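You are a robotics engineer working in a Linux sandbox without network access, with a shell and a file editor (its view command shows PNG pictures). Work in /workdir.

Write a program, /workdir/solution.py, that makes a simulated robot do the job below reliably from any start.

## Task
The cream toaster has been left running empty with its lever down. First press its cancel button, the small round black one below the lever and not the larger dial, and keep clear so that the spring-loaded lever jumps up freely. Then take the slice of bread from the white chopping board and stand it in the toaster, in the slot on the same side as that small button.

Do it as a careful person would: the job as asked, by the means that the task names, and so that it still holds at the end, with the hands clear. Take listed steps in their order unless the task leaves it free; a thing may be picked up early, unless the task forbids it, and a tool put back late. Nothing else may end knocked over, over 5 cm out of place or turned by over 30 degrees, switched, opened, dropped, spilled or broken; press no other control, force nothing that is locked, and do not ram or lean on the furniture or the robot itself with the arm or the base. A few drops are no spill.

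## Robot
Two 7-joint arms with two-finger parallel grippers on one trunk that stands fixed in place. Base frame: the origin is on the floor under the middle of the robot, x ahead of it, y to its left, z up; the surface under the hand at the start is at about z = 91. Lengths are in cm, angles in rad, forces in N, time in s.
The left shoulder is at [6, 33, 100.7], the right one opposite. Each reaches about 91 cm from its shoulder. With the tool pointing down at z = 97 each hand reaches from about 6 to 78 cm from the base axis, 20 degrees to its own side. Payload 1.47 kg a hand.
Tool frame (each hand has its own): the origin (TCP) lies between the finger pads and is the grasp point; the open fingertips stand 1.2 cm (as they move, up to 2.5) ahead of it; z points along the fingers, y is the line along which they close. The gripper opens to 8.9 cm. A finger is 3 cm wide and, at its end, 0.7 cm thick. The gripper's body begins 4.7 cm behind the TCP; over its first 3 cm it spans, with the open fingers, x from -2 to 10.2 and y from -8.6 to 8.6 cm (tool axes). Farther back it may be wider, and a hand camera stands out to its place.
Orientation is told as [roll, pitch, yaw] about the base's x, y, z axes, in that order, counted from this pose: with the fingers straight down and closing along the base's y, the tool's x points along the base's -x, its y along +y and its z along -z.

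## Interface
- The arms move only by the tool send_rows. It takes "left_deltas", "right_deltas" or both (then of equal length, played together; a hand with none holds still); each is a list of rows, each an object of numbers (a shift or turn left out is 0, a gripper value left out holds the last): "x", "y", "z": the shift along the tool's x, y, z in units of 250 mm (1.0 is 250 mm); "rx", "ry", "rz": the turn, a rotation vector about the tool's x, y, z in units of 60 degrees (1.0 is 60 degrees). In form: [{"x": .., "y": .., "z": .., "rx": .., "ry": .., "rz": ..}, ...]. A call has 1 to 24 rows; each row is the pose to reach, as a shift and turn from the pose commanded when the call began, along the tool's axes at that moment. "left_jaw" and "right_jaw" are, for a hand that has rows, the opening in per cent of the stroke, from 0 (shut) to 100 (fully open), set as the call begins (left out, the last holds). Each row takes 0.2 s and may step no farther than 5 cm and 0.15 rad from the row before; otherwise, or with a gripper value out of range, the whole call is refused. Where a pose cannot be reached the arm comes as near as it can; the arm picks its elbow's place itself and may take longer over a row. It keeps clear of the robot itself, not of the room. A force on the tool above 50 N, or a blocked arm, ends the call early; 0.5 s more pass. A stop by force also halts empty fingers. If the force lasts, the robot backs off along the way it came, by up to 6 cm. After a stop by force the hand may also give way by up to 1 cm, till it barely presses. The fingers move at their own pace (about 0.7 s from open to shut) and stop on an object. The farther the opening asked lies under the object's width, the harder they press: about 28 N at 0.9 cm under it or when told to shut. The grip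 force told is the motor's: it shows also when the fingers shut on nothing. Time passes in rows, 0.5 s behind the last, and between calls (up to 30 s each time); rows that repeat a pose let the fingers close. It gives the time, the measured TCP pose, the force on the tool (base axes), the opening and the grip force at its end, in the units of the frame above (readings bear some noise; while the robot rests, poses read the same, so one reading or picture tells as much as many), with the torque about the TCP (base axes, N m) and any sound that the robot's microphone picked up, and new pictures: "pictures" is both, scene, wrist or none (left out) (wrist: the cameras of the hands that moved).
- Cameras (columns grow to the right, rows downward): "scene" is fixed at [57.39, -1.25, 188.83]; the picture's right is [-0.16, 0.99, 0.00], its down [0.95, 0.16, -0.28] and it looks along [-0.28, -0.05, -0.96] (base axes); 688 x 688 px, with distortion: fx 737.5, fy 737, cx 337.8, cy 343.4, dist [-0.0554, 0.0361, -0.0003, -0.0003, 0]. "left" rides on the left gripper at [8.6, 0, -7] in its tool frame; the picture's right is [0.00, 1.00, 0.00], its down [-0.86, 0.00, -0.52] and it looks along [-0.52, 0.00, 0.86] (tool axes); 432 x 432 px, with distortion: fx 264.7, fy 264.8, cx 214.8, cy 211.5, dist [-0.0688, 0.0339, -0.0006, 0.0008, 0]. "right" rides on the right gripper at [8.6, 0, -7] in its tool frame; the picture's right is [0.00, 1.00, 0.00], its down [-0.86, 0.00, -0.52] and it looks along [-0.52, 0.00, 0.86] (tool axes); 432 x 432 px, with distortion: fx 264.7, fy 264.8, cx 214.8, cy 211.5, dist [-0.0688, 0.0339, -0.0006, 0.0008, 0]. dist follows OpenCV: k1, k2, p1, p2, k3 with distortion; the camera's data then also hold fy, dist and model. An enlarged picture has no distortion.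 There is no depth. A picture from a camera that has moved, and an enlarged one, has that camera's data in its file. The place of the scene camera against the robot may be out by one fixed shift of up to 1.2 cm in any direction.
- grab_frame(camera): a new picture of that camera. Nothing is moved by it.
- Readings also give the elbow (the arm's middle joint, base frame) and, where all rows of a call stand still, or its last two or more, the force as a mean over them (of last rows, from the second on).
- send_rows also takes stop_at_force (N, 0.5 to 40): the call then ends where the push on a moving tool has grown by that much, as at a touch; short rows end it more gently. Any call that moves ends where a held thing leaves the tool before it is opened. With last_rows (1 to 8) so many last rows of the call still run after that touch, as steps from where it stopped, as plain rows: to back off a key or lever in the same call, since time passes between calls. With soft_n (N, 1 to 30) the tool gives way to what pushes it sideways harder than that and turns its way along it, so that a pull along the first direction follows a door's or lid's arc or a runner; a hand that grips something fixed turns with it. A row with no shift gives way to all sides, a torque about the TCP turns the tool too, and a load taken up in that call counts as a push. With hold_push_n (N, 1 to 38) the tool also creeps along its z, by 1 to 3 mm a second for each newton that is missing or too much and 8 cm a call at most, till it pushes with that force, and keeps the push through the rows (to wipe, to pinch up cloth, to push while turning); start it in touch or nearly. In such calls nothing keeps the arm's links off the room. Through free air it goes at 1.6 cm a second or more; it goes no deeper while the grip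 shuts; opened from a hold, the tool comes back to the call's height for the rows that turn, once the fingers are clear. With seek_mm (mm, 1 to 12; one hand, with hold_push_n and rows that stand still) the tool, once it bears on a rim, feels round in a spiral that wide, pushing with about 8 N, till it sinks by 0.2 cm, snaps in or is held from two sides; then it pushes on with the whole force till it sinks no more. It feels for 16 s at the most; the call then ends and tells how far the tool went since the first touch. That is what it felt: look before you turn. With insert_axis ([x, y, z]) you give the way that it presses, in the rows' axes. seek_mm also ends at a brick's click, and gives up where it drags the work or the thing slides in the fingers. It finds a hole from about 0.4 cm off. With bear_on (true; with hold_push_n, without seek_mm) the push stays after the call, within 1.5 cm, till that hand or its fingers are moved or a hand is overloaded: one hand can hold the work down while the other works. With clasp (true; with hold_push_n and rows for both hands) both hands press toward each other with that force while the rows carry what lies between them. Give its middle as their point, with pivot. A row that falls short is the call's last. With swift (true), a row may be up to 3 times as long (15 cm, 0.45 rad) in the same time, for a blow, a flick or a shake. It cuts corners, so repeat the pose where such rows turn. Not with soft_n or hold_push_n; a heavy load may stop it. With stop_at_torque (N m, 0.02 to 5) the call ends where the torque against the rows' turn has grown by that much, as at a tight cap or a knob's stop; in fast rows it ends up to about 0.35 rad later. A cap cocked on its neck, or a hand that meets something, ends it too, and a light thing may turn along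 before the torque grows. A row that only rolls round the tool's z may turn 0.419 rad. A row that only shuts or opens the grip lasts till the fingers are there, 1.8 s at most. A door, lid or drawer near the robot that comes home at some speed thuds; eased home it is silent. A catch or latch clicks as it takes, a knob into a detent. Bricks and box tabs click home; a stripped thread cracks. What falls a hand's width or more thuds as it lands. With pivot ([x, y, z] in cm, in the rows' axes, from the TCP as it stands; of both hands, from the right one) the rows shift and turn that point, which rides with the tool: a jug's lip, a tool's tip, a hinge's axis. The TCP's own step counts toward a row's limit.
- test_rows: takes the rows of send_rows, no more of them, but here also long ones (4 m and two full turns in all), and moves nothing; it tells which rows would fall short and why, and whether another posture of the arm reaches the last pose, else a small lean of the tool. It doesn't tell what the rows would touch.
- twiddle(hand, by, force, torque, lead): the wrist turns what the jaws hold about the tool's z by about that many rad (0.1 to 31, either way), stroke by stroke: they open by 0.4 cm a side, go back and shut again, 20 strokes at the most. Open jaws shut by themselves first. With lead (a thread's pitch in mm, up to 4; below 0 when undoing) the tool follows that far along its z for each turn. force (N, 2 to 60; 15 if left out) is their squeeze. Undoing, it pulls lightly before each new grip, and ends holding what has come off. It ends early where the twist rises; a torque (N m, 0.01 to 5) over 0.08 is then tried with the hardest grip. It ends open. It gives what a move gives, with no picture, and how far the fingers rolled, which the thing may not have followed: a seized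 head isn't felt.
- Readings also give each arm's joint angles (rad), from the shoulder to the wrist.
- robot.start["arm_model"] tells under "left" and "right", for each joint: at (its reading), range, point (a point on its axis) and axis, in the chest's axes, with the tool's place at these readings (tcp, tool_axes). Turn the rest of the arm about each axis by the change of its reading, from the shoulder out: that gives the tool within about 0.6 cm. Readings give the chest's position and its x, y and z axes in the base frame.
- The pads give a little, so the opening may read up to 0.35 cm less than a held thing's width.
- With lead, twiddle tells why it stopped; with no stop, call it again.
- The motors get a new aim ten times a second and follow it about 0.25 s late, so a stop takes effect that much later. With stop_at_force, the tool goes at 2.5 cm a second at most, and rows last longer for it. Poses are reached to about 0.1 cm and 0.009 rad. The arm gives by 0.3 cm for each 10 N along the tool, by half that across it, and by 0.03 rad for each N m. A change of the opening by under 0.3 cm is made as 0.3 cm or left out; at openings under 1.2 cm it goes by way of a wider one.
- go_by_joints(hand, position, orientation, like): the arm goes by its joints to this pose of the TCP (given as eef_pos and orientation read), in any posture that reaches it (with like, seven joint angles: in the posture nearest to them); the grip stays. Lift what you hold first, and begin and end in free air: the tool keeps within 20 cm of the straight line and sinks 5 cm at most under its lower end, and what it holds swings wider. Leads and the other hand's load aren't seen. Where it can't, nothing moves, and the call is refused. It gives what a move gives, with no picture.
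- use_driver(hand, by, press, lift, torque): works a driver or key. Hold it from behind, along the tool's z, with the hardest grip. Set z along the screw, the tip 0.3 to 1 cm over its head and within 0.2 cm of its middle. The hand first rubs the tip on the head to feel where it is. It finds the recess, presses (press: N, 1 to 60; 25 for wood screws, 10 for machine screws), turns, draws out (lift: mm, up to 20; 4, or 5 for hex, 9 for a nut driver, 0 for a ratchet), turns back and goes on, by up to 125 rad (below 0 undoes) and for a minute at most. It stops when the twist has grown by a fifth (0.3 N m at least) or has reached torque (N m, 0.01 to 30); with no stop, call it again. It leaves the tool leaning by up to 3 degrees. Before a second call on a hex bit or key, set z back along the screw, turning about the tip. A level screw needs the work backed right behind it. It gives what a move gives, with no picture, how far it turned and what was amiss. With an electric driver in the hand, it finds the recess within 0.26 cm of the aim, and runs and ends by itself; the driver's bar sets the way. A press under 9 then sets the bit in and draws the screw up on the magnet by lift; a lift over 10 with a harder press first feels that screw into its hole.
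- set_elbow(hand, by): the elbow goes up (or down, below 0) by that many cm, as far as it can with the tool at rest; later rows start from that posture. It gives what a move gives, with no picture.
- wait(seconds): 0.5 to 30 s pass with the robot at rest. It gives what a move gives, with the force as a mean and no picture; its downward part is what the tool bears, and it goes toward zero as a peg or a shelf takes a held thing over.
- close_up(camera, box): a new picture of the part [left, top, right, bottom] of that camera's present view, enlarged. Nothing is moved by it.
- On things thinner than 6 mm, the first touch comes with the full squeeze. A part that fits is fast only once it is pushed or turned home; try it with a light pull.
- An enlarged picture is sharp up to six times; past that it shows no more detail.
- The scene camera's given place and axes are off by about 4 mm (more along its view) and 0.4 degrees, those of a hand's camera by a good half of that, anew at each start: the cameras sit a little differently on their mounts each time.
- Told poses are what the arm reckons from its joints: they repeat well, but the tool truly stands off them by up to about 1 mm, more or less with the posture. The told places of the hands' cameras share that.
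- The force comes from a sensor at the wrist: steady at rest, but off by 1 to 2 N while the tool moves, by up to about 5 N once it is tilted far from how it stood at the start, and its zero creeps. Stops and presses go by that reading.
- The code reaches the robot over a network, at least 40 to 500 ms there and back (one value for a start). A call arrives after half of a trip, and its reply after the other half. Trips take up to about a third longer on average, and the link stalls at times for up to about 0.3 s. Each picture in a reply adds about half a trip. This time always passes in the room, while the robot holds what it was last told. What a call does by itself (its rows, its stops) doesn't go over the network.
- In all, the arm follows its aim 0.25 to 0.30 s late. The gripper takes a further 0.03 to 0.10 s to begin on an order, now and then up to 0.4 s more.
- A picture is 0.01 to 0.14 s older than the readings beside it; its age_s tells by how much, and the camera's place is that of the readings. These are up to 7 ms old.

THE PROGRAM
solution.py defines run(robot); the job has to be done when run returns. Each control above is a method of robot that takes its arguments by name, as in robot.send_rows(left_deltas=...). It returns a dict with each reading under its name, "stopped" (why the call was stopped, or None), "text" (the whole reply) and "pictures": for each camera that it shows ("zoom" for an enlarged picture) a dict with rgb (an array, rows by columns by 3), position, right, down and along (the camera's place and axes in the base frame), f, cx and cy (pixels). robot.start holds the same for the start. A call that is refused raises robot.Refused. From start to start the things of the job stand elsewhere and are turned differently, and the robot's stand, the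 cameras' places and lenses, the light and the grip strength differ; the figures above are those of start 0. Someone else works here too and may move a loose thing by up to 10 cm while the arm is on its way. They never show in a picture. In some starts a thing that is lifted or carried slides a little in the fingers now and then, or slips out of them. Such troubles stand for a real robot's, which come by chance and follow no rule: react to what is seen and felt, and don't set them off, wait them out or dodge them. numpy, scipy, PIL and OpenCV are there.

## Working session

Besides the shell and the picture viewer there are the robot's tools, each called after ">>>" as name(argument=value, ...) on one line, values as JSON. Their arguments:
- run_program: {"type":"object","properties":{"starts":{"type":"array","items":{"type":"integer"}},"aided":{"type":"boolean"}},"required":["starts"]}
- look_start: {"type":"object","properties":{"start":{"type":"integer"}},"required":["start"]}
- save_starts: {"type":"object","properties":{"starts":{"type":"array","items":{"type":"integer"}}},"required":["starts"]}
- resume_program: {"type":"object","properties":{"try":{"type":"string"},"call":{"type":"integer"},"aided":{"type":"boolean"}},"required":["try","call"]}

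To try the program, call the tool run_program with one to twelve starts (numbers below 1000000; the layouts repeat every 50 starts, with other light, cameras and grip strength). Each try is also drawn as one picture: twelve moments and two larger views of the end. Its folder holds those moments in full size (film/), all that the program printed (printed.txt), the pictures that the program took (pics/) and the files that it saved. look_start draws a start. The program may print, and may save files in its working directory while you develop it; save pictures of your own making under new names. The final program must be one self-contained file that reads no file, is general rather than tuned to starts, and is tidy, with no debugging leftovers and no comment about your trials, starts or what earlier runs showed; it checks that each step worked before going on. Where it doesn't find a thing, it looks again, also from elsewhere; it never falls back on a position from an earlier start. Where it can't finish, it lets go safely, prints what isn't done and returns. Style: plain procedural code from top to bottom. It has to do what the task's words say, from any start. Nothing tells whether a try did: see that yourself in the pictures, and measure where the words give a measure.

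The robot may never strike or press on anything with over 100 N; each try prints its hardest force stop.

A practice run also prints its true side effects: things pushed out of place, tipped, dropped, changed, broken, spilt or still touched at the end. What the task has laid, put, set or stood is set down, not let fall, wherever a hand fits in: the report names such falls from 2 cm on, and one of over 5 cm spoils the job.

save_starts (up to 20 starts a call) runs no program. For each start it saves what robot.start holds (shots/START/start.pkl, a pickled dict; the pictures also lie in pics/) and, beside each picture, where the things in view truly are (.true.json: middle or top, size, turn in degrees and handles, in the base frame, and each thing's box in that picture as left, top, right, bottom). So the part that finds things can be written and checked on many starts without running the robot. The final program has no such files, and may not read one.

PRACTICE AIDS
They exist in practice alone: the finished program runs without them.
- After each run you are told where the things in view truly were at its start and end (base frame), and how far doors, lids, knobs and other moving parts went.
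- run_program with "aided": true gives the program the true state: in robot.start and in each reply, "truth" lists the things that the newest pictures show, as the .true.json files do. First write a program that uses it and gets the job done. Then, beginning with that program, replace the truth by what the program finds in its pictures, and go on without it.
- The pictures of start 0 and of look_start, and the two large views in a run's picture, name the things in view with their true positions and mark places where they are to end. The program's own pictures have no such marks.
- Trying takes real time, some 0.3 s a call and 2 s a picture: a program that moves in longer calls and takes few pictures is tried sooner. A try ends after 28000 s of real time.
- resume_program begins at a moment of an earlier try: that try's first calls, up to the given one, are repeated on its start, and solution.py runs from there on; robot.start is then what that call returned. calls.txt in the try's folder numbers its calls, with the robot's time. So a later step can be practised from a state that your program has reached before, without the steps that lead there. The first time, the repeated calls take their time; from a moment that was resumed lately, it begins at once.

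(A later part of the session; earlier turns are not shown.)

```bash
cd /workdir; ls; ls dev runs; cat dev/lib.py; cat dev/mk.sh
```

```text
dev
pics
runs
shots
solution.py
start0
summ.py
dev:
e1.py
e10.py
e2.py
e3.py
e4.py
e5.py
e6.py
e7.py
e8.py
e9.py
grid.py
kin.py
lib.py
mk.sh
sheet.py

runs:
003_start8
004_start8
005_start8
006_start6
007_start6
008_start6
009_start6
010_start6
011_start6
012_start6
013_start6
014_start6
import numpy as np, cv2, pickle, time
from scipy.spatial.transform import Rotation as Rot, Slerp

DOWN = np.diag([-1.0, 1.0, -1.0])
def unit(v):
    v = np.asarray(v, float); return v / np.linalg.norm(v)
def pose_of(r, hand):
    return np.array(r[hand + "_eef_pos"], float), Rot.from_euler("xyz", r[hand + "_orientation"]).as_matrix() @ DOWN
def euler_of(R):
    return Rot.from_matrix(R @ DOWN.T).as_euler("xyz").tolist()
def frame(z, x):
    z = unit(z); x = np.asarray(x, float); x = unit(x - z * (x @ z))
    return np.column_stack([x, np.cross(z, x), z])
def aim(yaw, dip, roll=0.0):
    """tool pointing along azimuth yaw, dip below horizontal (deg); roll 0: camera on top, +90: camera to the right"""
    y, d = np.radians([yaw, dip])
    z = np.array([np.cos(y) * np.cos(d), np.sin(y) * np.cos(d), -np.sin(d)])
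    x = np.array([np.cos(y) * np.sin(d), np.sin(y) * np.sin(d), np.cos(d)])
    return frame(z, x) @ Rot.from_euler("z", roll, degrees=True).as_matrix()
def tip_ahead(w):
    s = (w / 2 - 0.9) / 5.5
    return 5.91 + 5.5 * np.sqrt(1 - s * s) + 6.1 - 15.0

class Bot:
    def __init__(s, robot):
        s.robot = robot; s.r = robot.start; s.n = 0
        s.cmd = {h: pose_of(s.r, h) for h in ("left", "right")}
        s.truth = {}
        s.note(s.r)
    def note(s, r):
        if "left_eef_pos" in r: s.r = r
        for t in r.get("truth", []) or []:
            s.truth[t["name"]] = t
        return r
    def rows(s, hand, poses):
        p0, R0 = s.cmd[hand]; out = []
        for p, R in poses:
            d = R0.T @ (np.asarray(p) - p0) / 25.0
            w = Rot.from_matrix(R0.T @ R).as_rotvec() / (np.pi / 3)
            out.append(dict(zip(("x", "y", "z", "rx", "ry", "rz"), map(float, [*d, *w]))))
        return out
    def path(s, hand, ways, step=4.0, turn=0.13):
        p0, R0 = s.cmd[hand]; out = []
        for p, R in ways:
            p = p0 if p is None else np.asarray(p, float); R = R0 if R is None else R
            w = Rot.from_matrix(R0.T @ R).as_rotvec()
            n = int(max(1, np.ceil(np.linalg.norm(p - p0) / step), np.ceil(np.linalg.norm(w) / turn)))
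            for i in range(1, n + 1):
                out.append((p0 + (p - p0) * i / n, R0 @ Rot.from_rotvec(w * i / n).as_matrix()))
            p0, R0 = p, R
        return out
    def play(s, hand, poses, jaw=None, **kw):
        pics = kw.pop("pictures", None)
        for i in range(0, len(poses), 24):
            part = poses[i:i + 24]
            a = {hand + "_deltas": s.rows(hand, part)}; a.update(kw)
            if jaw is not None: a[hand + "_jaw"] = float(np.clip(jaw / 8.89 * 100, 0, 100))
            if pics and i + 24 >= len(poses): a["pictures"] = pics
            r = s.note(s.robot.send_rows(**a))
            p, R = pose_of(r, hand)
            off = np.linalg.norm(p - part[-1][0])
            if r["stopped"] or off > 0.5 or "hold_push_n" in kw or "soft_n" in kw:
                print("  !", hand, "stopped:", (r["stopped"] or "")[:70], "off %.2f" % off, [l[:150] for l in r["text"].split("\n") if not l.startswith(("left_", "right_", "chest", "time", "stopped")) and "joints allow" not in l])
                s.cmd[hand] = (p, R); return r
            s.cmd[hand] = part[-1]
        return r
    def move(s, hand, p=None, R=None, step=4.0, turn=0.13, hold=0, **kw):
        poses = s.path(hand, [(p, R)], step, turn)
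        return s.play(hand, poses + [poses[-1]] * hold, **kw)
    def joints(s, hand, p, R, like=None):
        a = dict(hand=hand, position=[float(v) for v in p], orientation=euler_of(R))
        if like is not None: a["like"] = [float(v) for v in like]
        r = s.note(s.robot.go_by_joints(**a)); s.cmd[hand] = pose_of(r, hand); return r
    def show(s, hand, tag=""):
        r = s.r
        print(tag, "t", r["time"], hand, r[hand + "_eef_pos"], r[hand + "_orientation"], "F", r[hand + "_contact_force"], "T", r[hand + "_torque"], "w", r[hand + "_width"], "g", r[hand + "_gripper_force"], "q", r[hand + "_joint angles"])
    def snap(s, cam, name=None, box=None):
        r = s.note(s.robot.close_up(camera=cam, box=box) if box is not None else s.robot.grab_frame(camera=cam))
        pic = r["pictures"]["zoom" if box is not None else cam]
        if name:
            pickle.dump(dict(pic=pic, truth=dict(s.truth), r={k: v for k, v in s.r.items() if k != "pictures"}), open(name + ".pkl", "wb"))
        return pic
def cam_axes(pic):
    return np.array([pic["right"], pic["down"], pic["along"]], float)
def lens(pic):
    K = np.array([[pic["f"], 0, pic["cx"]], [0, pic.get("fy", pic["f"]), pic["cy"]], [0, 0, 1.0]])
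    d = pic.get("dist")
    return K, np.zeros(5) if d is None else np.asarray(d, float)
def project(pic, P):
    P = np.asarray(P, float).reshape(-1, 3)
    c = (P - np.asarray(pic["position"], float)) @ cam_axes(pic).T
    K, d = lens(pic)
    x, y = c[:, 0] / c[:, 2], c[:, 1] / c[:, 2]
    r2 = x * x + y * y; k = 1 + d[0] * r2 + d[1] * r2 ** 2 + d[4] * r2 ** 3
    return np.column_stack([K[0, 0] * (x * k + 2 * d[2] * x * y + d[3] * (r2 + 2 * x * x)) + K[0, 2], K[1, 1] * (y * k + d[2] * (r2 + 2 * y * y) + 2 * d[3] * x * y) + K[1, 2]])
def rays(pic, uv):
    K, d = lens(pic)
    n = cv2.undistortPoints(np.asarray(uv, float).reshape(-1, 1, 2), K, d).reshape(-1, 2)
    return np.column_stack([n, np.ones(len(n))]) @ cam_axes(pic)
def on_plane(pic, uv, z):
    v = rays(pic, uv); o = np.asarray(pic["position"], float)
    return o + v * ((z - o[2]) / v[:, 2])[:, None]
def rectify(pic, origin, ex, ey, w, h, res):
    """picture of a plane: columns along ex, rows along ey, centred at origin"""
    a = (np.arange(int(w / res)) + .5) * res - w / 2; b = (np.arange(int(h / res)) + .5) * res - h / 2
    A, B = np.meshgrid(a, b)
    P = np.asarray(origin, float) + A[..., None] * np.asarray(ex, float) + B[..., None] * np.asarray(ey, float)
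    uv = project(pic, P).reshape(*A.shape, 2).astype(np.float32)
    return cv2.remap(pic["rgb"], uv[..., 0], uv[..., 1], cv2.INTER_CUBIC)
def box_at(pic, P, half):
    u, v = project(pic, P)[0]
    n = pic["rgb"].shape[0]
    u, v = int(np.clip(u, half, n - half)), int(np.clip(v, half, n - half))
    return [u - half, v - half, u + half, v + half]
UP = np.array([0, 0, 1.0])
def heading(a):
    return np.array([np.cos(np.radians(a)), np.sin(np.radians(a)), 0.0])
def jaw_pose(tip, az, dip, w, roll=90):
    """pose with the lower finger's inner tip edge at tip"""
    R = aim(az, dip, roll)
    n = heading(az) * np.sin(np.radians(dip)) + UP * np.cos(np.radians(dip))
    return np.asarray(tip, float) + n * w / 2 - R[:, 2] * tip_ahead(w), R
def tb(b, tag=""):
    t = b.truth["slice of bread"]; print("   ", tag, "bread", t["centre"], t.get("top_z"), t.get("corners"), "board", b.truth.get("chopping board", {}).get("centre"))
_k = [0]
def look(b, tag, hand="right", half=110, other=None):
    p, R = pose_of(b.r, hand)
    r = b.robot.close_up(camera=hand, box=[215 - half, 250 - half, 215 + half, 250 + half]); b.note(r)
    cv2.imwrite("s%02d_%s.png" % (_k[0], tag), r["pictures"]["zoom"]["rgb"][..., ::-1])
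    if other:
        pic = b.snap(other)
        pic = b.snap(other, None, box_at(pic, p + 4 * R[:, 2], 60))
        cv2.imwrite("s%02d_%s_o.png" % (_k[0], tag), pic["rgb"][..., ::-1])
    _k[0] += 1
    r = b.r; t = b.truth.get("slice of bread", {})
    print("%-10s" % tag, r[hand + "_eef_pos"], "F", r[hand + "_contact_force"], "w", r[hand + "_width"], "g", r[hand + "_gripper_force"], "| bread", t.get("centre"), t.get("top_z"))
#!/bin/bash
cat /workdir/dev/lib.py "$@" > /workdir/solution.py
```

```bash
cd /workdir; cat dev/e8.py; echo ------; cat dev/e9.py; echo ------; cat dev/e10.py; echo -----; cat dev/kin.py; cat dev/grid.py; cat dev/sheet.py
```

```text
def run(robot):
    b = Bot(robot)
    br = np.array(b.truth["slice of bread"]["centre"]); bo = np.array(b.truth["chopping board"]["centre"])
    az = 90; u = heading(az); v = heading(az - 90)
    b.move("left", [27, -4, 106], aim(-35, 55, 180))
    R = aim(az, 90, 90); w = 3.0
    edge = (bo - 12.5 * heading(87)) @ u + 0.5
    shift = (edge - 2.2) - (br @ u - 5.0)
    b.joints("right", br + 15 * UP, R, like=[0, 0, 0, 2.3, 0.2, 1.2, 0.2])
    p = np.array([br[0], br[1] + 1.5, 93.2 + tip_ahead(w) - 0.2])
    b.move("right", p + UP, R, jaw=w)
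    b.move("right", p, R, step=0.4)
    b.move("right", p + shift * u, R, step=1.0)
    b.move("right", b.cmd["right"][0] + 4 * UP, pictures="wrist"); tb(b)
    br = np.array(b.truth["slice of bread"]["centre"])
    e = br - 5.0 * u + 1.5 * v; e[2] = 91
    w = 3.0; dip = 34
    b.move("right", *jaw_pose(e - 1.5 * u + UP * 5, az, dip, w), jaw=w); b.show("right")
    b.move("right", *jaw_pose(e - 1.2 * u + UP * 1.2, az, dip, w))
    b.move("right", *jaw_pose(e - 1.2 * u + UP * 0.2, az, dip, w), step=0.1, stop_at_force=2.0)
    p, R = pose_of(b.r, "right")
    p0, _ = jaw_pose(e - 1.2 * u, az, dip, w)
    h = (p - p0)[2]
    print("tip height at touch", h)
    look(b, "floor", other="left")
    tip = e + h * UP + 0.9 * u
    b.move("right", *jaw_pose(tip, az, dip, w), step=0.4); look(b, "under", other="left")
    for w in (2.0, 1.3, 0.9, 0.6):
        b.move("right", *jaw_pose(tip + (3 - max(w, 1.3)) * 0.3 * UP, az, dip, w), jaw=w, hold=3); look(b, "w%d" % (10 * w), other="left")
    tip = tip + 0.5 * UP
    b.move("right", *jaw_pose(tip + 2 * UP + 0.3 * u, az, dip, w), step=0.5); look(b, "lift2", other="left")
    b.move("right", *jaw_pose(tip + 5 * UP + 2 * u, az, 55, w), step=0.6, turn=0.06); look(b, "lift5", other="left")
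    b.move("right", *jaw_pose(tip + 9 * UP + 6 * u, az, 85, w), step=0.6, turn=0.06); look(b, "lift9", other="left")
    b.move("right", *jaw_pose(tip + 13 * UP + 7 * u, az, 90, w), step=0.6, turn=0.06); look(b, "lift13", other="left")
------

def run(robot):
    b = Bot(robot)
    az = 90; u = heading(az); v = heading(az - 90)
    dip = 34
    p, R = pose_of(b.r, "right")
    tip = p - jaw_pose([0, 0, 0], az, dip, 2.0)[0]
    print(tip)
    w = 0.88
    b.move("right", *jaw_pose(tip + 0.3 * UP + 0.1 * u, az, dip, w), jaw=w, hold=3); look(b, "w%d" % (100 * w), other="left")
    tip = tip + 0.3 * UP
    b.move("right", *jaw_pose(tip + 2 * UP + 0.6 * u, az, dip, w), step=0.5); look(b, "lift2", other="left")
    b.move("right", *jaw_pose(tip + 5 * UP + 3 * u, az, 55, w), step=0.6, turn=0.06); look(b, "lift5", other="left")
    b.move("right", *jaw_pose(tip + 9.5 * UP + 8 * u, az, 90, w), step=0.6, turn=0.06); look(b, "lift9", other="left")
    tip = tip + 8.7 * UP + 8 * u
    b.move("right", *jaw_pose(tip, az, 90, w), step=0.6, turn=0.06); look(b, "stand", other="left")
    b.move("right", jaw=2.0, hold=3); look(b, "loose", other="left")
    b.move("right", b.cmd["right"][0] - 2.3 * UP, step=0.4); look(b, "deep", other="left")
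    for w in (1.4, 1.05):
        b.move("right", jaw=w, hold=3); look(b, "w%d" % (100 * w), other="left")
    b.move("right", b.cmd["right"][0] + 6 * UP, step=0.6, turn=0.06); look(b, "up", other="left")
------

def run(robot):
    b = Bot(robot)
    B = np.array(b.truth["toaster cancel button"]["handles"][0]); T = np.array(b.truth["toaster"]["centre"])
    R = aim(-15, 56, 180)
    def at(P):
        return P - R[:, 2] * tip_ahead(0) + R[:, 0] * 1.5
    b.move("right", [35, -22, 118], DOWN)
    b.move("left", [B[0] - 12, B[1], 112], aim(0, 75, 180), jaw=8.9)
    b.move("left", [B[0] - 9, B[1], 100], aim(0, 68, 180)); b.show("left"); look(b, "view", "left", 130)
    b.move("left", at(B + [-3, 0, 0]), R, jaw=0); b.show("left"); look(b, "near", "left", 80)
    b.move("right", [B[0] - 2, B[1] - 24, 103], aim(90, 50, 180)); b.show("right")
    b.move("left", at(B + [-0.8, 0, 0]), R); look(b, "near", "left", 80, other="right")
    for i in range(12):
        r = b.move("left", at(B + [-0.2 + 0.1 * i, 0, 0]), R, hold=1, pictures="wrist")
        print(i, (pose_of(r, "left")[0] - at(B)).round(2), r["left_contact_force"], b.truth["toaster cancel button"]["now"], b.truth["toaster lever"]["now"], [l for l in r["text"].split("\n") if not l.startswith(("left_", "right_", "chest", "time")) and "joints allow" not in l])
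        if np.linalg.norm(r["left_contact_force"]) > 25: break
    look(b, "pressed", "left", 120, other="right")
    b.move("left", at(B + [-5, 0, 0]), R); b.show("left"); look(b, "back", "left", 120, other="right")
    b.snap("right", "side")
    b.move("left", [B[0] - 10, B[1], 118], DOWN, jaw=8.9, pictures="both")
    print(b.truth)
-----
import numpy as np, pickle
from scipy.spatial.transform import Rotation as Rot
from scipy.optimize import least_squares
from lib import *
ST=pickle.load(open('/workdir/shots/0/start.pkl','rb'))
CH=np.array([0,0,100.7])
def fk(hand,q,M=None):
    m=(M or ST['arm_model'])[hand]
    R=np.eye(3); t=np.zeros(3); pts=[]
    for a,p,ax,qi in zip(m['at'],m['point'],m['axis'],q):
        p=np.array(p); pts.append(R@p+t+CH)
        r=Rot.from_rotvec(unit(ax)*(qi-a)).as_matrix()
        t=t+R@(p-r@p); R=R@r
    return R@np.array(m['tcp'])+t+CH, R@np.array(m['tool_axes']).T, np.array(pts)
def ik(hand,p,R,q0,wq=0.02):
    rg=np.array(ST['arm_model'][hand]['range'])
    def f(q):
        a,B,_=fk(hand,q)
        return np.r_[a-p,20*Rot.from_matrix(B.T@R).as_rotvec(),wq*(q-q0)]
    s=least_squares(f,np.clip(q0,rg[:,0]+.06,rg[:,1]-.06),bounds=(rg[:,0]+.05,rg[:,1]-.05))
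    return s.x,np.linalg.norm(s.fun[:6])
if __name__=='__main__':
    print(fk('right',[1.473,-1.115,-1.494,2.412,-0.197,0.785,-2.946]))
    for h in ('left','right'): print(h,fk(h,np.zeros(7)))
    np.set_printoptions(precision=2,suppress=True)
    for x,y in [(32,-27),(47,-20),(58,-27),(53,-38),(33,-38),(47,-44)]:
        for dip in (90,34):
            p,R=jaw_pose([x,y,91.7],87,dip,3,90)
            q,e=ik('right',p,R,np.array([0,0,0,1.5,0,1.5,0.]))
            print(x,y,dip,q,round(e,2),'elbow',fk('right',q)[2][3],'wrist',fk('right',q)[2][4])
from lib import *
def grid(im,res,step=1.0):
    im=im.copy(); h,w=im.shape[:2]; ov=im.copy()
    for k in range(-60,61):
        x=int(round(w/2+k*step/res-.5)); y=int(round(h/2+k*step/res-.5))
        c=(0,255,255) if k%5==0 else (0,120,255)
        cv2.line(ov,(x,0),(x,h),c,1); cv2.line(ov,(0,y),(w,y),c,1)
    return cv2.addWeighted(im,.75,ov,.25,0)
def L(p): return pickle.load(open(p,'rb'))
def save(n,im): cv2.imwrite('/workdir/pics/'+n+'.png',np.ascontiguousarray(im[...,::-1]))
import sys,glob; sys.path.insert(0,'/workdir/dev')
from grid import *
d=sys.argv[1] if len(sys.argv)>1 and sys.argv[1]!='-' else sorted(glob.glob('/workdir/runs/*'))[-1]
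pat=sys.argv[2] if len(sys.argv)>2 else 's*.pkl'
n=int(sys.argv[3]) if len(sys.argv)>3 else 5
S=int(sys.argv[4]) if len(sys.argv)>4 else 340
ims=[]
for f in sorted(glob.glob(d+'/'+pat)):
    im=L(f)['pic']['rgb'] if f.endswith('pkl') else cv2.imread(f)[...,::-1]
    im=cv2.resize(np.ascontiguousarray(im),(S,S),interpolation=cv2.INTER_AREA); cv2.putText(im,f.split('/')[-1][:-4],(4,18),0,0.55,(0,255,0),2); ims.append(im)
while len(ims)%n: ims.append(ims[0]*0)
save('a',np.vstack([np.hstack(ims[i:i+n]) for i in range(0,len(ims),n)])); print(d,len(ims))
```

View /workdir/start0/pics/000_scene.png

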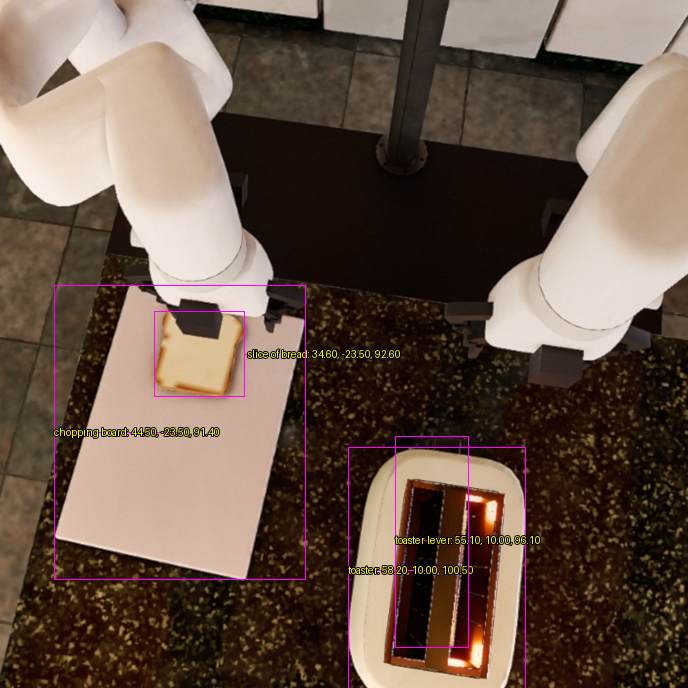

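```bash
cd /workdir; cat summ.py; python3 summ.py | head -60; cat shots/6/pics/*scene*.true.json | head -120; cat runs/011_start6/calls.txt
```

```text
import json,pickle,glob,os
for s in sorted(int(os.path.basename(p)) for p in glob.glob('shots/*')):
    d=pickle.load(open(f'shots/{s}/start.pkl','rb'))
    T={}
    for c in ('scene','left','right'):
        for t in json.load(open(f'shots/{s}/pics/000_{c}.true.json'))['things']: T[t['name']]=t
    g=lambda n,k: T.get(n,{}).get(k)
    print(s,'toaster',g('toaster','centre'),g('toaster','yaw'),g('toaster','size'),'btn',g('toaster cancel button','centre'),'dial',g('toaster browning dial','centre'),'| bread',g('slice of bread','centre'),g('slice of bread','top_z'),'board',g('chopping board','centre'),g('chopping board','yaw'),g('chopping board','size'), [n for n in T if n not in('toaster','toaster cancel button','toaster browning dial','toaster lever','slice of bread','chopping board')])
    print('    L',d['left_eef_pos'],'R',d['right_eef_pos'],'chest',d['chest position'],'cam',d['pictures']['scene']['position'], g('slice of bread','corners'))
0 toaster [58.2, 10.0, 100.5] -90.0 [17.0, 27.0, 19.0] btn [44.5, 13.0, 94.8] dial [44.2, 7.0, 94.8] | bread [34.6, -23.5, 92.6] 93.2 board [44.5, -23.5, 91.4] 87.0 [25.0, 35.0, 0.9] []
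    L [36.87, 13.14, 122.73] R [35.64, -16.21, 116.82] chest [0.01, 0.01, 100.71] cam [ 57.39  -1.25 188.83] [[30.0, -18.4, 92.9], [29.7, -28.2, 92.6], [39.9, -27.8, 93.0], [39.7, -18.9, 92.9]]
1 toaster [58.2, 15.0, 100.5] -90.0 [17.0, 27.0, 19.0] btn [44.5, 18.0, 94.8] dial [44.2, 12.0, 94.8] | bread [39.6, -18.5, 92.6] 93.2 board [49.5, -18.5, 91.4] 87.0 [25.0, 35.0, 0.9] ['left toaster slot']
    L [33.37, 20.43, 119.84] R [36.49, -14.0, 124.15] chest [-0.01, 0.0, 100.71] cam [ 47.68  13.05 187.49] [[35.0, -13.4, 92.9], [34.7, -23.2, 92.6], [44.9, -22.8, 93.0], [44.7, -13.9, 92.9]]
2 toaster [63.2, 15.0, 100.5] -90.0 [17.0, 27.0, 19.0] btn [49.5, 18.0, 94.8] dial [49.2, 12.0, 94.8] | bread [41.2, -18.5, 92.6] 93.2 board [51.1, -18.5, 91.4] 87.0 [25.0, 35.0, 0.9] []
    L [32.82, 21.37, 117.2] R [38.44, -7.37, 122.26] chest [0.0, 0.01, 100.72] cam [ 55.32   5.77 189.05] [[36.6, -13.4, 92.9], [36.3, -23.2, 92.6], [46.5, -22.8, 93.0], [46.3, -13.9, 92.9]]
3 toaster [58.2, 15.0, 100.5] -90.0 [17.0, 27.0, 19.0] btn [44.5, 18.0, 94.8] dial [44.2, 12.0, 94.8] | bread [47.6, -13.4, 92.6] 93.2 board [57.5, -13.4, 91.4] 87.0 [25.0, 35.0, 0.9] ['left toaster slot']
    L [32.44, 21.92, 120.53] R [30.98, -8.18, 124.24] chest [-0.0, 0.01, 100.69] cam [ 57.27  22.84 219.26] [[43.0, -8.3, 92.9], [42.7, -18.1, 92.6], [52.9, -17.7, 93.0], [52.7, -8.8, 92.9]]
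4 toaster [58.2, 15.0, 100.5] -90.0 [17.0, 27.0, 19.0] btn [44.5, 18.0, 94.8] dial [44.2, 12.0, 94.8] | bread [42.3, -18.5, 92.6] 93.2 board [52.2, -18.5, 91.4] 87.0 [25.0, 35.0, 0.9] ['left toaster slot']
    L [33.6, 20.2, 124.76] R [37.09, -12.69, 119.91] chest [-0.01, 0.02, 100.7] cam [ 54.49  20.35 184.77] [[37.7, -13.4, 92.9], [37.4, -23.2, 92.6], [47.6, -22.8, 93.0], [47.4, -13.9, 92.9]]
5 toaster [63.2, 20.0, 100.5] -90.0 [17.0, 27.0, 19.0] btn [49.5, 23.0, 94.8] dial [49.1, 17.0, 94.8] | bread [58.5, -13.4, 92.6] 93.2 board None None None ['left toaster slot']
    L [31.6, 23.13, 117.05] R [31.08, -7.93, 125.12] chest [-0.01, -0.01, 100.69] cam [ 54.44  17.1  187.64] [[53.9, -8.4, 92.9], [53.6, -18.2, 92.6], [63.8, -17.8, 93.0], [63.6, -8.9, 92.9]]
6 toaster [58.2, 20.0, 100.5] -90.0 [17.0, 27.0, 19.0] btn [44.5, 23.0, 94.8] dial [44.1, 17.0, 94.8] | bread [47.6, -5.9, 92.6] 93.2 board [57.5, -5.9, 91.4] 87.0 [25.0, 35.0, 0.9] ['left toaster slot']
    L [29.27, 26.02, 124.78] R [31.86, -3.47, 114.52] chest [0.01, -0.0, 100.71] cam [ 51.95  20.   185.28] [[43.0, -0.8, 92.9], [42.7, -10.6, 92.6], [52.9, -10.2, 93.0], [52.7, -1.3, 92.9]]
7 toaster [58.2, 10.0, 100.5] -90.0 [17.0, 27.0, 19.0] btn [44.5, 13.0, 94.8] dial [44.2, 7.0, 94.8] | bread [33.5, -23.5, 92.6] 93.2 board [43.4, -23.5, 91.4] 87.0 [25.0, 35.0, 0.9] []
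    L [36.42, 14.5, 117.11] R [36.73, -13.6, 120.86] chest [0.01, 0.01, 100.7] cam [ 56.18  -1.02 189.31] [[28.9, -18.4, 92.9], [28.6, -28.2, 92.6], [38.8, -27.8, 93.0], [38.6, -18.9, 92.9]]
8 toaster [63.2, 10.0, 100.5] -90.0 [17.0, 27.0, 19.0] btn [49.5, 13.0, 94.8] dial [49.2, 7.0, 94.8] | bread [47.7, -23.5, 92.6] 93.2 board [57.6, -23.5, 91.4] 87.0 [25.0, 35.0, 0.9] ['left toaster slot']
    L [36.51, 13.99, 116.79] R [36.23, -14.73, 120.55] chest [0.01, 0.01, 100.71] cam [ 41.23   9.77 187.67] [[43.1, -18.4, 92.9], [42.8, -28.2, 92.6], [53.0, -27.8, 93.0], [52.8, -18.9, 92.9]]
9 toaster [63.2, 20.0, 100.5] -90.0 [17.0, 27.0, 19.0] btn [49.5, 23.0, 94.8] dial [49.2, 17.0, 94.8] | bread [43.8, -13.5, 92.6] 93.2 board [53.7, -13.5, 91.4] 87.0 [25.0, 35.0, 0.9] ['left toaster slot']
    L [30.07, 25.02, 122.56] R [31.65, -4.91, 127.23] chest [0.0, -0.01, 100.69] cam [ 42.69  31.7  220.74] [[39.2, -8.4, 92.9], [38.9, -18.2, 92.6], [49.1, -17.8, 93.0], [48.9, -8.9, 92.9]]
10 toaster [63.2, 15.0, 100.5] -90.0 [17.0, 27.0, 19.0] btn [49.5, 18.0, 94.8] dial [49.2, 12.0, 94.8] | bread [46.7, -18.5, 92.6] 93.2 board [56.6, -18.5, 91.4] 87.0 [25.0, 35.0, 0.9] ['left toaster slot']
    L [32.76, 21.44, 124.49] R [30.85, -8.36, 125.64] chest [-0.01, -0.01, 100.7] cam [ 63.69  20.9  220.29] [[42.1, -13.4, 92.9], [41.8, -23.2, 92.6], [52.0, -22.8, 93.0], [51.8, -13.9, 92.9]]
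11 toaster [63.2, 15.0, 100.5] -90.0 [17.0, 27.0, 19.0] btn [49.5, 18.0, 94.8] dial [49.2, 12.0, 94.8] | bread [52.6, -14.2, 92.6] 93.2 board [62.5, -14.2, 91.4] 87.0 [25.0, 35.0, 0.9] []
    L [34.49, 18.49, 120.55] R [37.81, -10.24, 116.91] chest [0.01, 0.0, 100.72] cam [ 32.74  27.07 182.41] [[48.0, -9.1, 92.9], [47.7, -18.9, 92.6], [57.9, -18.5, 93.0], [57.7, -9.6, 92.9]]
12 toaster [63.2, 10.0, 100.5] -90.0 [17.0, 27.0, 19.0] btn [49.5, 13.0, 94.8] dial [49.2, 7.0, 94.8] | bread [52.6, -14.4, 92.6] 93.2 board None None None ['left toaster slot']
    L [29.29, 13.0, 127.26] R [30.36, -10.18, 125.27] chest [0.01, 0.0, 100.7] cam [ 44.06   7.26 186.75] [[48.0, -9.3, 92.9], [47.7, -19.1, 92.6], [57.9, -18.7, 93.0], [57.7, -9.8, 92.9]]
13 toaster [63.2, 15.0, 100.5] -90.0 [17.0, 27.0, 19.0] btn [49.5, 18.0, 94.8] dial [49.1, 12.0, 94.8] | bread [49.5, -18.5, 92.6] 93.2 board None None None ['left toaster slot']
    L [33.43, 20.39, 116.7] R [31.02, -7.75, 126.85] chest [-0.01, 0.0, 100.69] cam [ 59.35  14.83 186.22] [[44.9, -13.4, 92.9], [44.6, -23.2, 92.6], [54.8, -22.8, 93.0], [54.6, -13.9, 92.9]]
14 toaster [58.2, 15.0, 100.5] -90.0 [17.0, 27.0, 19.0] btn [44.5, 18.0, 94.8] dial [44.2, 12.0, 94.8] | bread [32.4, -18.5, 92.6] 93.2 board [42.3, -18.5, 91.4] 87.0 [25.0, 35.0, 0.9] ['left toaster slot']
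    L [33.68, 19.94, 119.91] R [37.12, -12.49, 121.08] chest [0.0, -0.01, 100.72] cam [ 39.23  26.83 186.69] [[27.8, -13.4, 92.9], [27.5, -23.2, 92.6], [37.7, -22.8, 93.0], [37.5, -13.9, 92.9]]
15 toaster [63.2, 10.0, 100.5] -90.0 [17.0, 27.0, 19.0] btn [49.5, 13.0, 94.8] dial [49.2, 7.0, 94.8] | bread [52.6, -20.2, 92.6] 93.2 board [62.5, -20.2, 91.4] 87.0 [25.0, 35.0, 0.9] ['left toaster slot']
    L [35.44, 16.68, 120.61] R [35.06, -17.58, 118.71] chest [-0.02, 0.0, 100.69] cam [ 47.76  10.24 186.73] [[48.0, -15.1, 92.9], [47.7, -24.9, 92.6], [57.9, -24.5, 93.0], [57.7, -15.6, 92.9]]
16 toaster [58.2, 10.0, 100.5] -90.0 [17.0, 27.0, 19.0] btn [44.5, 13.0, 94.8] dial [44.2, 7.0, 94.8] | bread [34.9, -23.5, 92.6] 93.2 board [44.8, -23.5, 91.4] 87.0 [25.0, 35.0, 0.9] ['left toaster slot']
    L [29.16, 13.32, 126.82] R [34.82, -18.1, 120.74] chest [-0.0, -0.01, 100.7] cam [ 41.9    5.47 190.21] [[30.3, -18.4, 92.9], [30.0, -28.2, 92.6], [40.2, -27.8, 93.0], [40.0, -18.9, 92.9]]
17 toaster [58.2, 15.0, 100.5] -90.0 [17.0, 27.0, 19.0] btn [44.5, 18.0, 94.8] dial [44.1, 12.0, 94.8] | bread [47.6, -8.3, 92.6] 93.2 board [57.5, -8.3, 91.4] 87.0 [25.0, 35.0, 0.9] ['left toaster slot']
    L [33.84, 19.74, 127.01] R [31.58, -5.29, 127.4] chest [0.0, 0.02, 100.69] cam [ 51.22   9.51 221.22] [[43.0, -3.2, 92.9], [42.7, -13.0, 92.6], [52.9, -12.6, 93.0], [52.7, -3.7, 92.9]]
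18 toaster [63.2, 10.0, 100.5] -90.0 [17.0, 27.0, 19.0] btn [49.5, 13.0, 94.8] dial [49.2, 7.0, 94.8] | bread [39.1, -23.5, 92.6] 93.2 board [49.0, -23.5, 91.4] 87.0 [25.0, 35.0, 0.9] ['left toaster slot']
    L [35.13, 17.24, 122.16] R [35.81, -15.78, 125.62] chest [0.01, 0.01, 100.69] cam [ 38.03  21.02 186.11] [[34.5, -18.4, 92.9], [34.2, -28.2, 92.6], [44.4, -27.8, 93.0], [44.2, -18.9, 92.9]]
19 toaster [63.2, 10.0, 100.5] -90.0 [17.0, 27.0, 19.0] btn [49.5, 13.0, 94.8] dial [49.2, 7.0, 94.8] | bread [52.6, -17.4, 92.6] 93.2 board [62.5, -17.4, 91.4] 87.0 [25.0, 35.0, 0.9] []
    L [35.02, 17.6, 123.34] R [35.96, -15.63, 118.47] chest [0.0, 0.0, 100.71] cam [ 52.59   2.96 186.8 ] [[48.0, -12.3, 92.9], [47.7, -22.1, 92.6], [57.9, -21.7, 93.0], [57.7, -12.8, 92.9]]
20 toaster [63.2, 15.0, 100.5] -90.0 [17.0, 27.0, 19.0] btn [49.5, 18.0, 94.8] dial [49.2, 12.0, 94.8] | bread [39.9, -18.5, 92.6] 93.2 board [49.8, -18.5, 91.4] 87.0 [25.0, 35.0, 0.9] ['left toaster slot']
    L [33.33, 20.6, 121.55] R [37.01, -12.81, 121.35] chest [0.02, -0.0, 100.7] cam [ 49.79  14.29 224.6 ] [[35.3, -13.4, 92.9], [35.0, -23.2, 92.6], [45.2, -22.8, 93.0], [45.0, -13.9, 92.9]]
21 toaster [58.2, 15.0, 100.5] -90.0 [17.0, 27.0, 19.0] btn [44.5, 18.0, 94.8] dial [44.1, 12.0, 94.8] | bread [33.2, -18.5, 92.6] 93.2 board [43.1, -18.5, 91.4] 87.0 [25.0, 35.0, 0.9] ['left toaster slot']
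    L [32.93, 21.05, 123.01] R [37.9, -9.84, 122.38] chest [0.0, -0.0, 100.69] cam [ 36.5   15.21 225.22] [[28.6, -13.4, 92.9], [28.3, -23.2, 92.6], [38.5, -22.8, 93.0], [38.3, -13.9, 92.9]]
22 toaster [58.2, 15.0, 100.5] -90.0 [17.0, 27.0, 19.0] btn [44.5, 18.0, 94.8] dial [44.1, 12.0, 94.8] | bread [36.9, -18.5, 92.6] 93.2 board [46.8, -18.5, 91.4] 87.0 [25.0, 35.0, 0.9] ['left toaster slot']
    L [33.85, 19.53, 121.26] R [31.28, -6.93, 123.66] chest [-0.0, -0.0, 100.7] cam [ 43.15  21.85 186.58] [[32.3, -13.4, 92.9], [32.0, -23.2, 92.6], [42.2, -22.8, 93.0], [42.0, -13.9, 92.9]]
23 toaster [63.2, 15.0, 100.5] -90.0 [17.0, 27.0, 19.0] btn [49.5, 18.0, 94.8] dial [49.1, 12.0, 94.8] | bread [37.9, -18.5, 92.6] 93.2 board [47.8, -18.5, 91.4] 87.0 [25.0, 35.0, 0.9] ['left toaster slot']
    L [34.27, 18.97, 123.03] R [37.83, -10.06, 119.52] chest [-0.0, -0.01, 100.7] cam [ 64.65  30.32 220.05] [[33.3, -13.4, 92.9], [33.0, -23.2, 92.6], [43.2, -22.8, 93.0], [43.0, -13.9, 92.9]]
24 toaster [63.2, 20.0, 100.5] -90.0 [17.0, 27.0, 19.0] btn [49.5, 23.0, 94.8] dial [49.1, 17.0, 94.8] | bread [34.8, -13.5, 92.6] 93.2 board [44.7, -13.5, 91.4] 87.0 [25.0, 35.0, 0.9] ['left toaster slot']
    L [33.41, 20.39, 125.8] R [38.66, -5.76, 118.5] chest [-0.01, 0.01, 100.71] cam [ 37.37  24.05 226.05] [[30.2, -8.4, 92.9], [29.9, -18.2, 92.6], [40.1, -17.8, 93.0], [39.9, -8.9, 92.9]]
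25 toaster [63.2, 15.0, 100.5] -90.0 [17.0, 27.0, 19.0] btn [49.5, 18.0, 94.8] dial [49.2, 12.0, 94.8] | bread [57.1, -18.5, 92.6] 93.2 board [67.0, -18.5, 91.4] 87.0 [25.0, 35.0, 0.9] ['left toaster slot']
    L [35.76, 15.98, 123.96] R [36.99, -12.91, 118.85] chest [-0.0, -0.02, 100.69] cam [ 47.09  19.75 186.44] [[52.5, -13.4, 92.9], [52.2, -23.2, 92.6], [62.4, -22.8, 93.0], [62.2, -13.9, 92.9]]
26 toaster [58.2, 15.0, 100.5] -90.0 [17.0, 27.0, 19.0] btn [44.5, 18.0, 94.8] dial [44.2, 12.0, 94.8] | bread [47.6, -14.9, 92.6] 93.2 board [57.5, -14.9, 91.4] 87.0 [25.0, 35.0, 0.9] ['left toaster slot']
    L [34.44, 18.59, 125.68] R [37.96, -9.48, 119.46] chest [-0.0, 0.0, 100.7] cam [ 44.71  16.61 186.6 ] [[43.0, -9.8, 92.9], [42.7, -19.6, 92.6], [52.9, -19.2, 93.0], [52.7, -10.3, 92.9]]
27 toaster [58.2, 15.0, 100.5] -90.0 [17.0, 27.0, 19.0] btn [44.5, 18.0, 94.8] dial [44.1, 12.0, 94.8] | bread [47.6, -15.3, 92.6] 93.2 board [57.5, -15.3, 91.4] 87.0 [25.0, 35.0, 0.9] ['left toaster slot']
    L [33.1, 20.92, 125.93] R [36.9, -13.0, 121.59] chest [0.0, 0.03, 100.7] cam [ 53.4   23.04 220.18] [[43.0, -10.2, 92.9], [42.7, -20.0, 92.6], [52.9, -19.6, 93.0], [52.7, -10.7, 92.9]]
28 toaster [58.2, 20.0, 100.5] -90.0 [17.0, 27.0, 19.0] btn [44.5, 23.0, 94.8] dial [44.1, 17.0, 94.8] | bread [47.6, -8.3, 92.6] 93.2 board [57.5, -8.3, 91.4] 87.0 [25.0, 35.0, 0.9] ['left toaster slot']
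    L [29.29, 25.98, 118.59] R [38.4, -7.7, 118.08] chest [-0.0, 0.0, 100.71] cam [ 44.71  18.16 186.65] [[43.0, -3.2, 92.9], [42.7, -13.0, 92.6], [52.9, -12.6, 93.0], [52.7, -3.7, 92.9]]
29 toaster [58.2, 10.0, 100.5] -90.0 [17.0, 27.0, 19.0] btn [44.5, 13.0, 94.8] dial [44.2, 7.0, 94.8] | bread [43.8, -23.5, 92.6] 93.2 board [53.7, -23.5, 91.4] 87.0 [25.0, 35.0, 0.9] []
    L [29.36, 12.83, 126.85] R [36.66, -13.88, 120.31] chest [-0.0, 0.0, 100.7] cam [ 49.5   -4.19 189.07] [[39.2, -18.4, 92.9], [38.9, -28.2, 92.6], [49.1, -27.8, 93.0], [48.9, -18.9, 92.9]]
{"time_s": 0.0, "things": [{"name": "toaster cancel button", "centre": [44.5, 23.0, 94.8], "handles": [[44.3, 23.0, 94.8]], "moves": "slides", "axis": [1.0, 0.0, 0.0], "now": -0.0, "shut_open": [0.0, 0.2]}, {"name": "slice of bread", "centre": [47.6, -5.9, 92.6], "corners": [[43.0, -0.8, 92.9], [42.7, -10.6, 92.6], [52.9, -10.2, 93.0], [52.7, -1.3, 92.9]], "top_z": 93.2, "box": [106, 310, 204, 410]}, {"name": "left toaster slot", "top": [58.2, 22.8, 95.5], "size": [15.9, 2.6], "yaw": 0.0}, {"name": "toaster browning dial", "centre": [44.1, 17.0, 94.8], "handles": [[44.1, 17.0, 94.8]], "moves": "turns", "axis": [1.0, 0.0, 0.0], "pivot": [44.7, 17.0, 94.8], "now": 100.0, "shut_open": [0.0, 250.0], "box": [319, 381, 337, 391]}, {"name": "chopping board", "centre": [57.5, -5.9, 91.4], "size": [25.0, 35.0, 0.9], "yaw": 87.0, "tilt": 0, "foot_top_z": [91.0, 91.9], "box": [-13, 276, 269, 596]}, {"name": "toaster lever", "centre": [55.1, 20.0, 96.1], "handles": [[43.2, 20.0, 99.8]], "moves": "slides", "axis": [0.0, 0.0, -1.0], "now": 7.52, "shut_open": [0.0, 7.6], "box": [262, 374, 368, 578]}, {"name": "toaster", "centre": [58.2, 20.0, 100.5], "size": [17.0, 27.0, 19.0], "yaw": -90.0, "tilt": 0, "foot_top_z": [91.0, 110.0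], "box": [213, 384, 407, 642]}]}1 2.7 s send_rows
2 6.9 s go_by_joints
3 8.2 s send_rows
4 9.6 s send_rows
5 12.4 s send_rows
6 13.4 s send_rows
7 15.9 s send_rows
8 16.9 s send_rows
9 19.1 s send_rows
10 19.3 s close_up
11 19.6 s grab_frame
12 20.0 s close_up
13 22.1 s send_rows
14 22.3 s close_up
15 22.6 s grab_frame
16 22.9 s close_up
17 24.6 s send_rows
18 24.8 s close_up
19 25.2 s grab_frame
20 25.5 s close_up
21 27.2 s send_rows
22 27.4 s close_up
23 27.7 s grab_frame
24 28.0 s close_up
25 29.8 s send_rows
26 30.0 s close_up
27 30.3 s grab_frame
28 30.6 s close_up
29 32.3 s send_rows
30 32.5 s close_up
31 32.9 s grab_frame
32 33.2 s close_up
33 35.1 s send_rows
34 35.3 s close_up
35 35.6 s grab_frame
36 36.0 s close_up
37 38.4 s send_rows
38 38.6 s close_up
39 39.0 s grab_frame
40 39.3 s close_up
41 42.6 s send_rows
42 42.8 s close_up
43 43.1 s grab_frame
44 43.5 s close_up
45 45.8 s send_rows
46 46.0 s close_up
47 46.3 s grab_frame
48 46.6 s close_up
```

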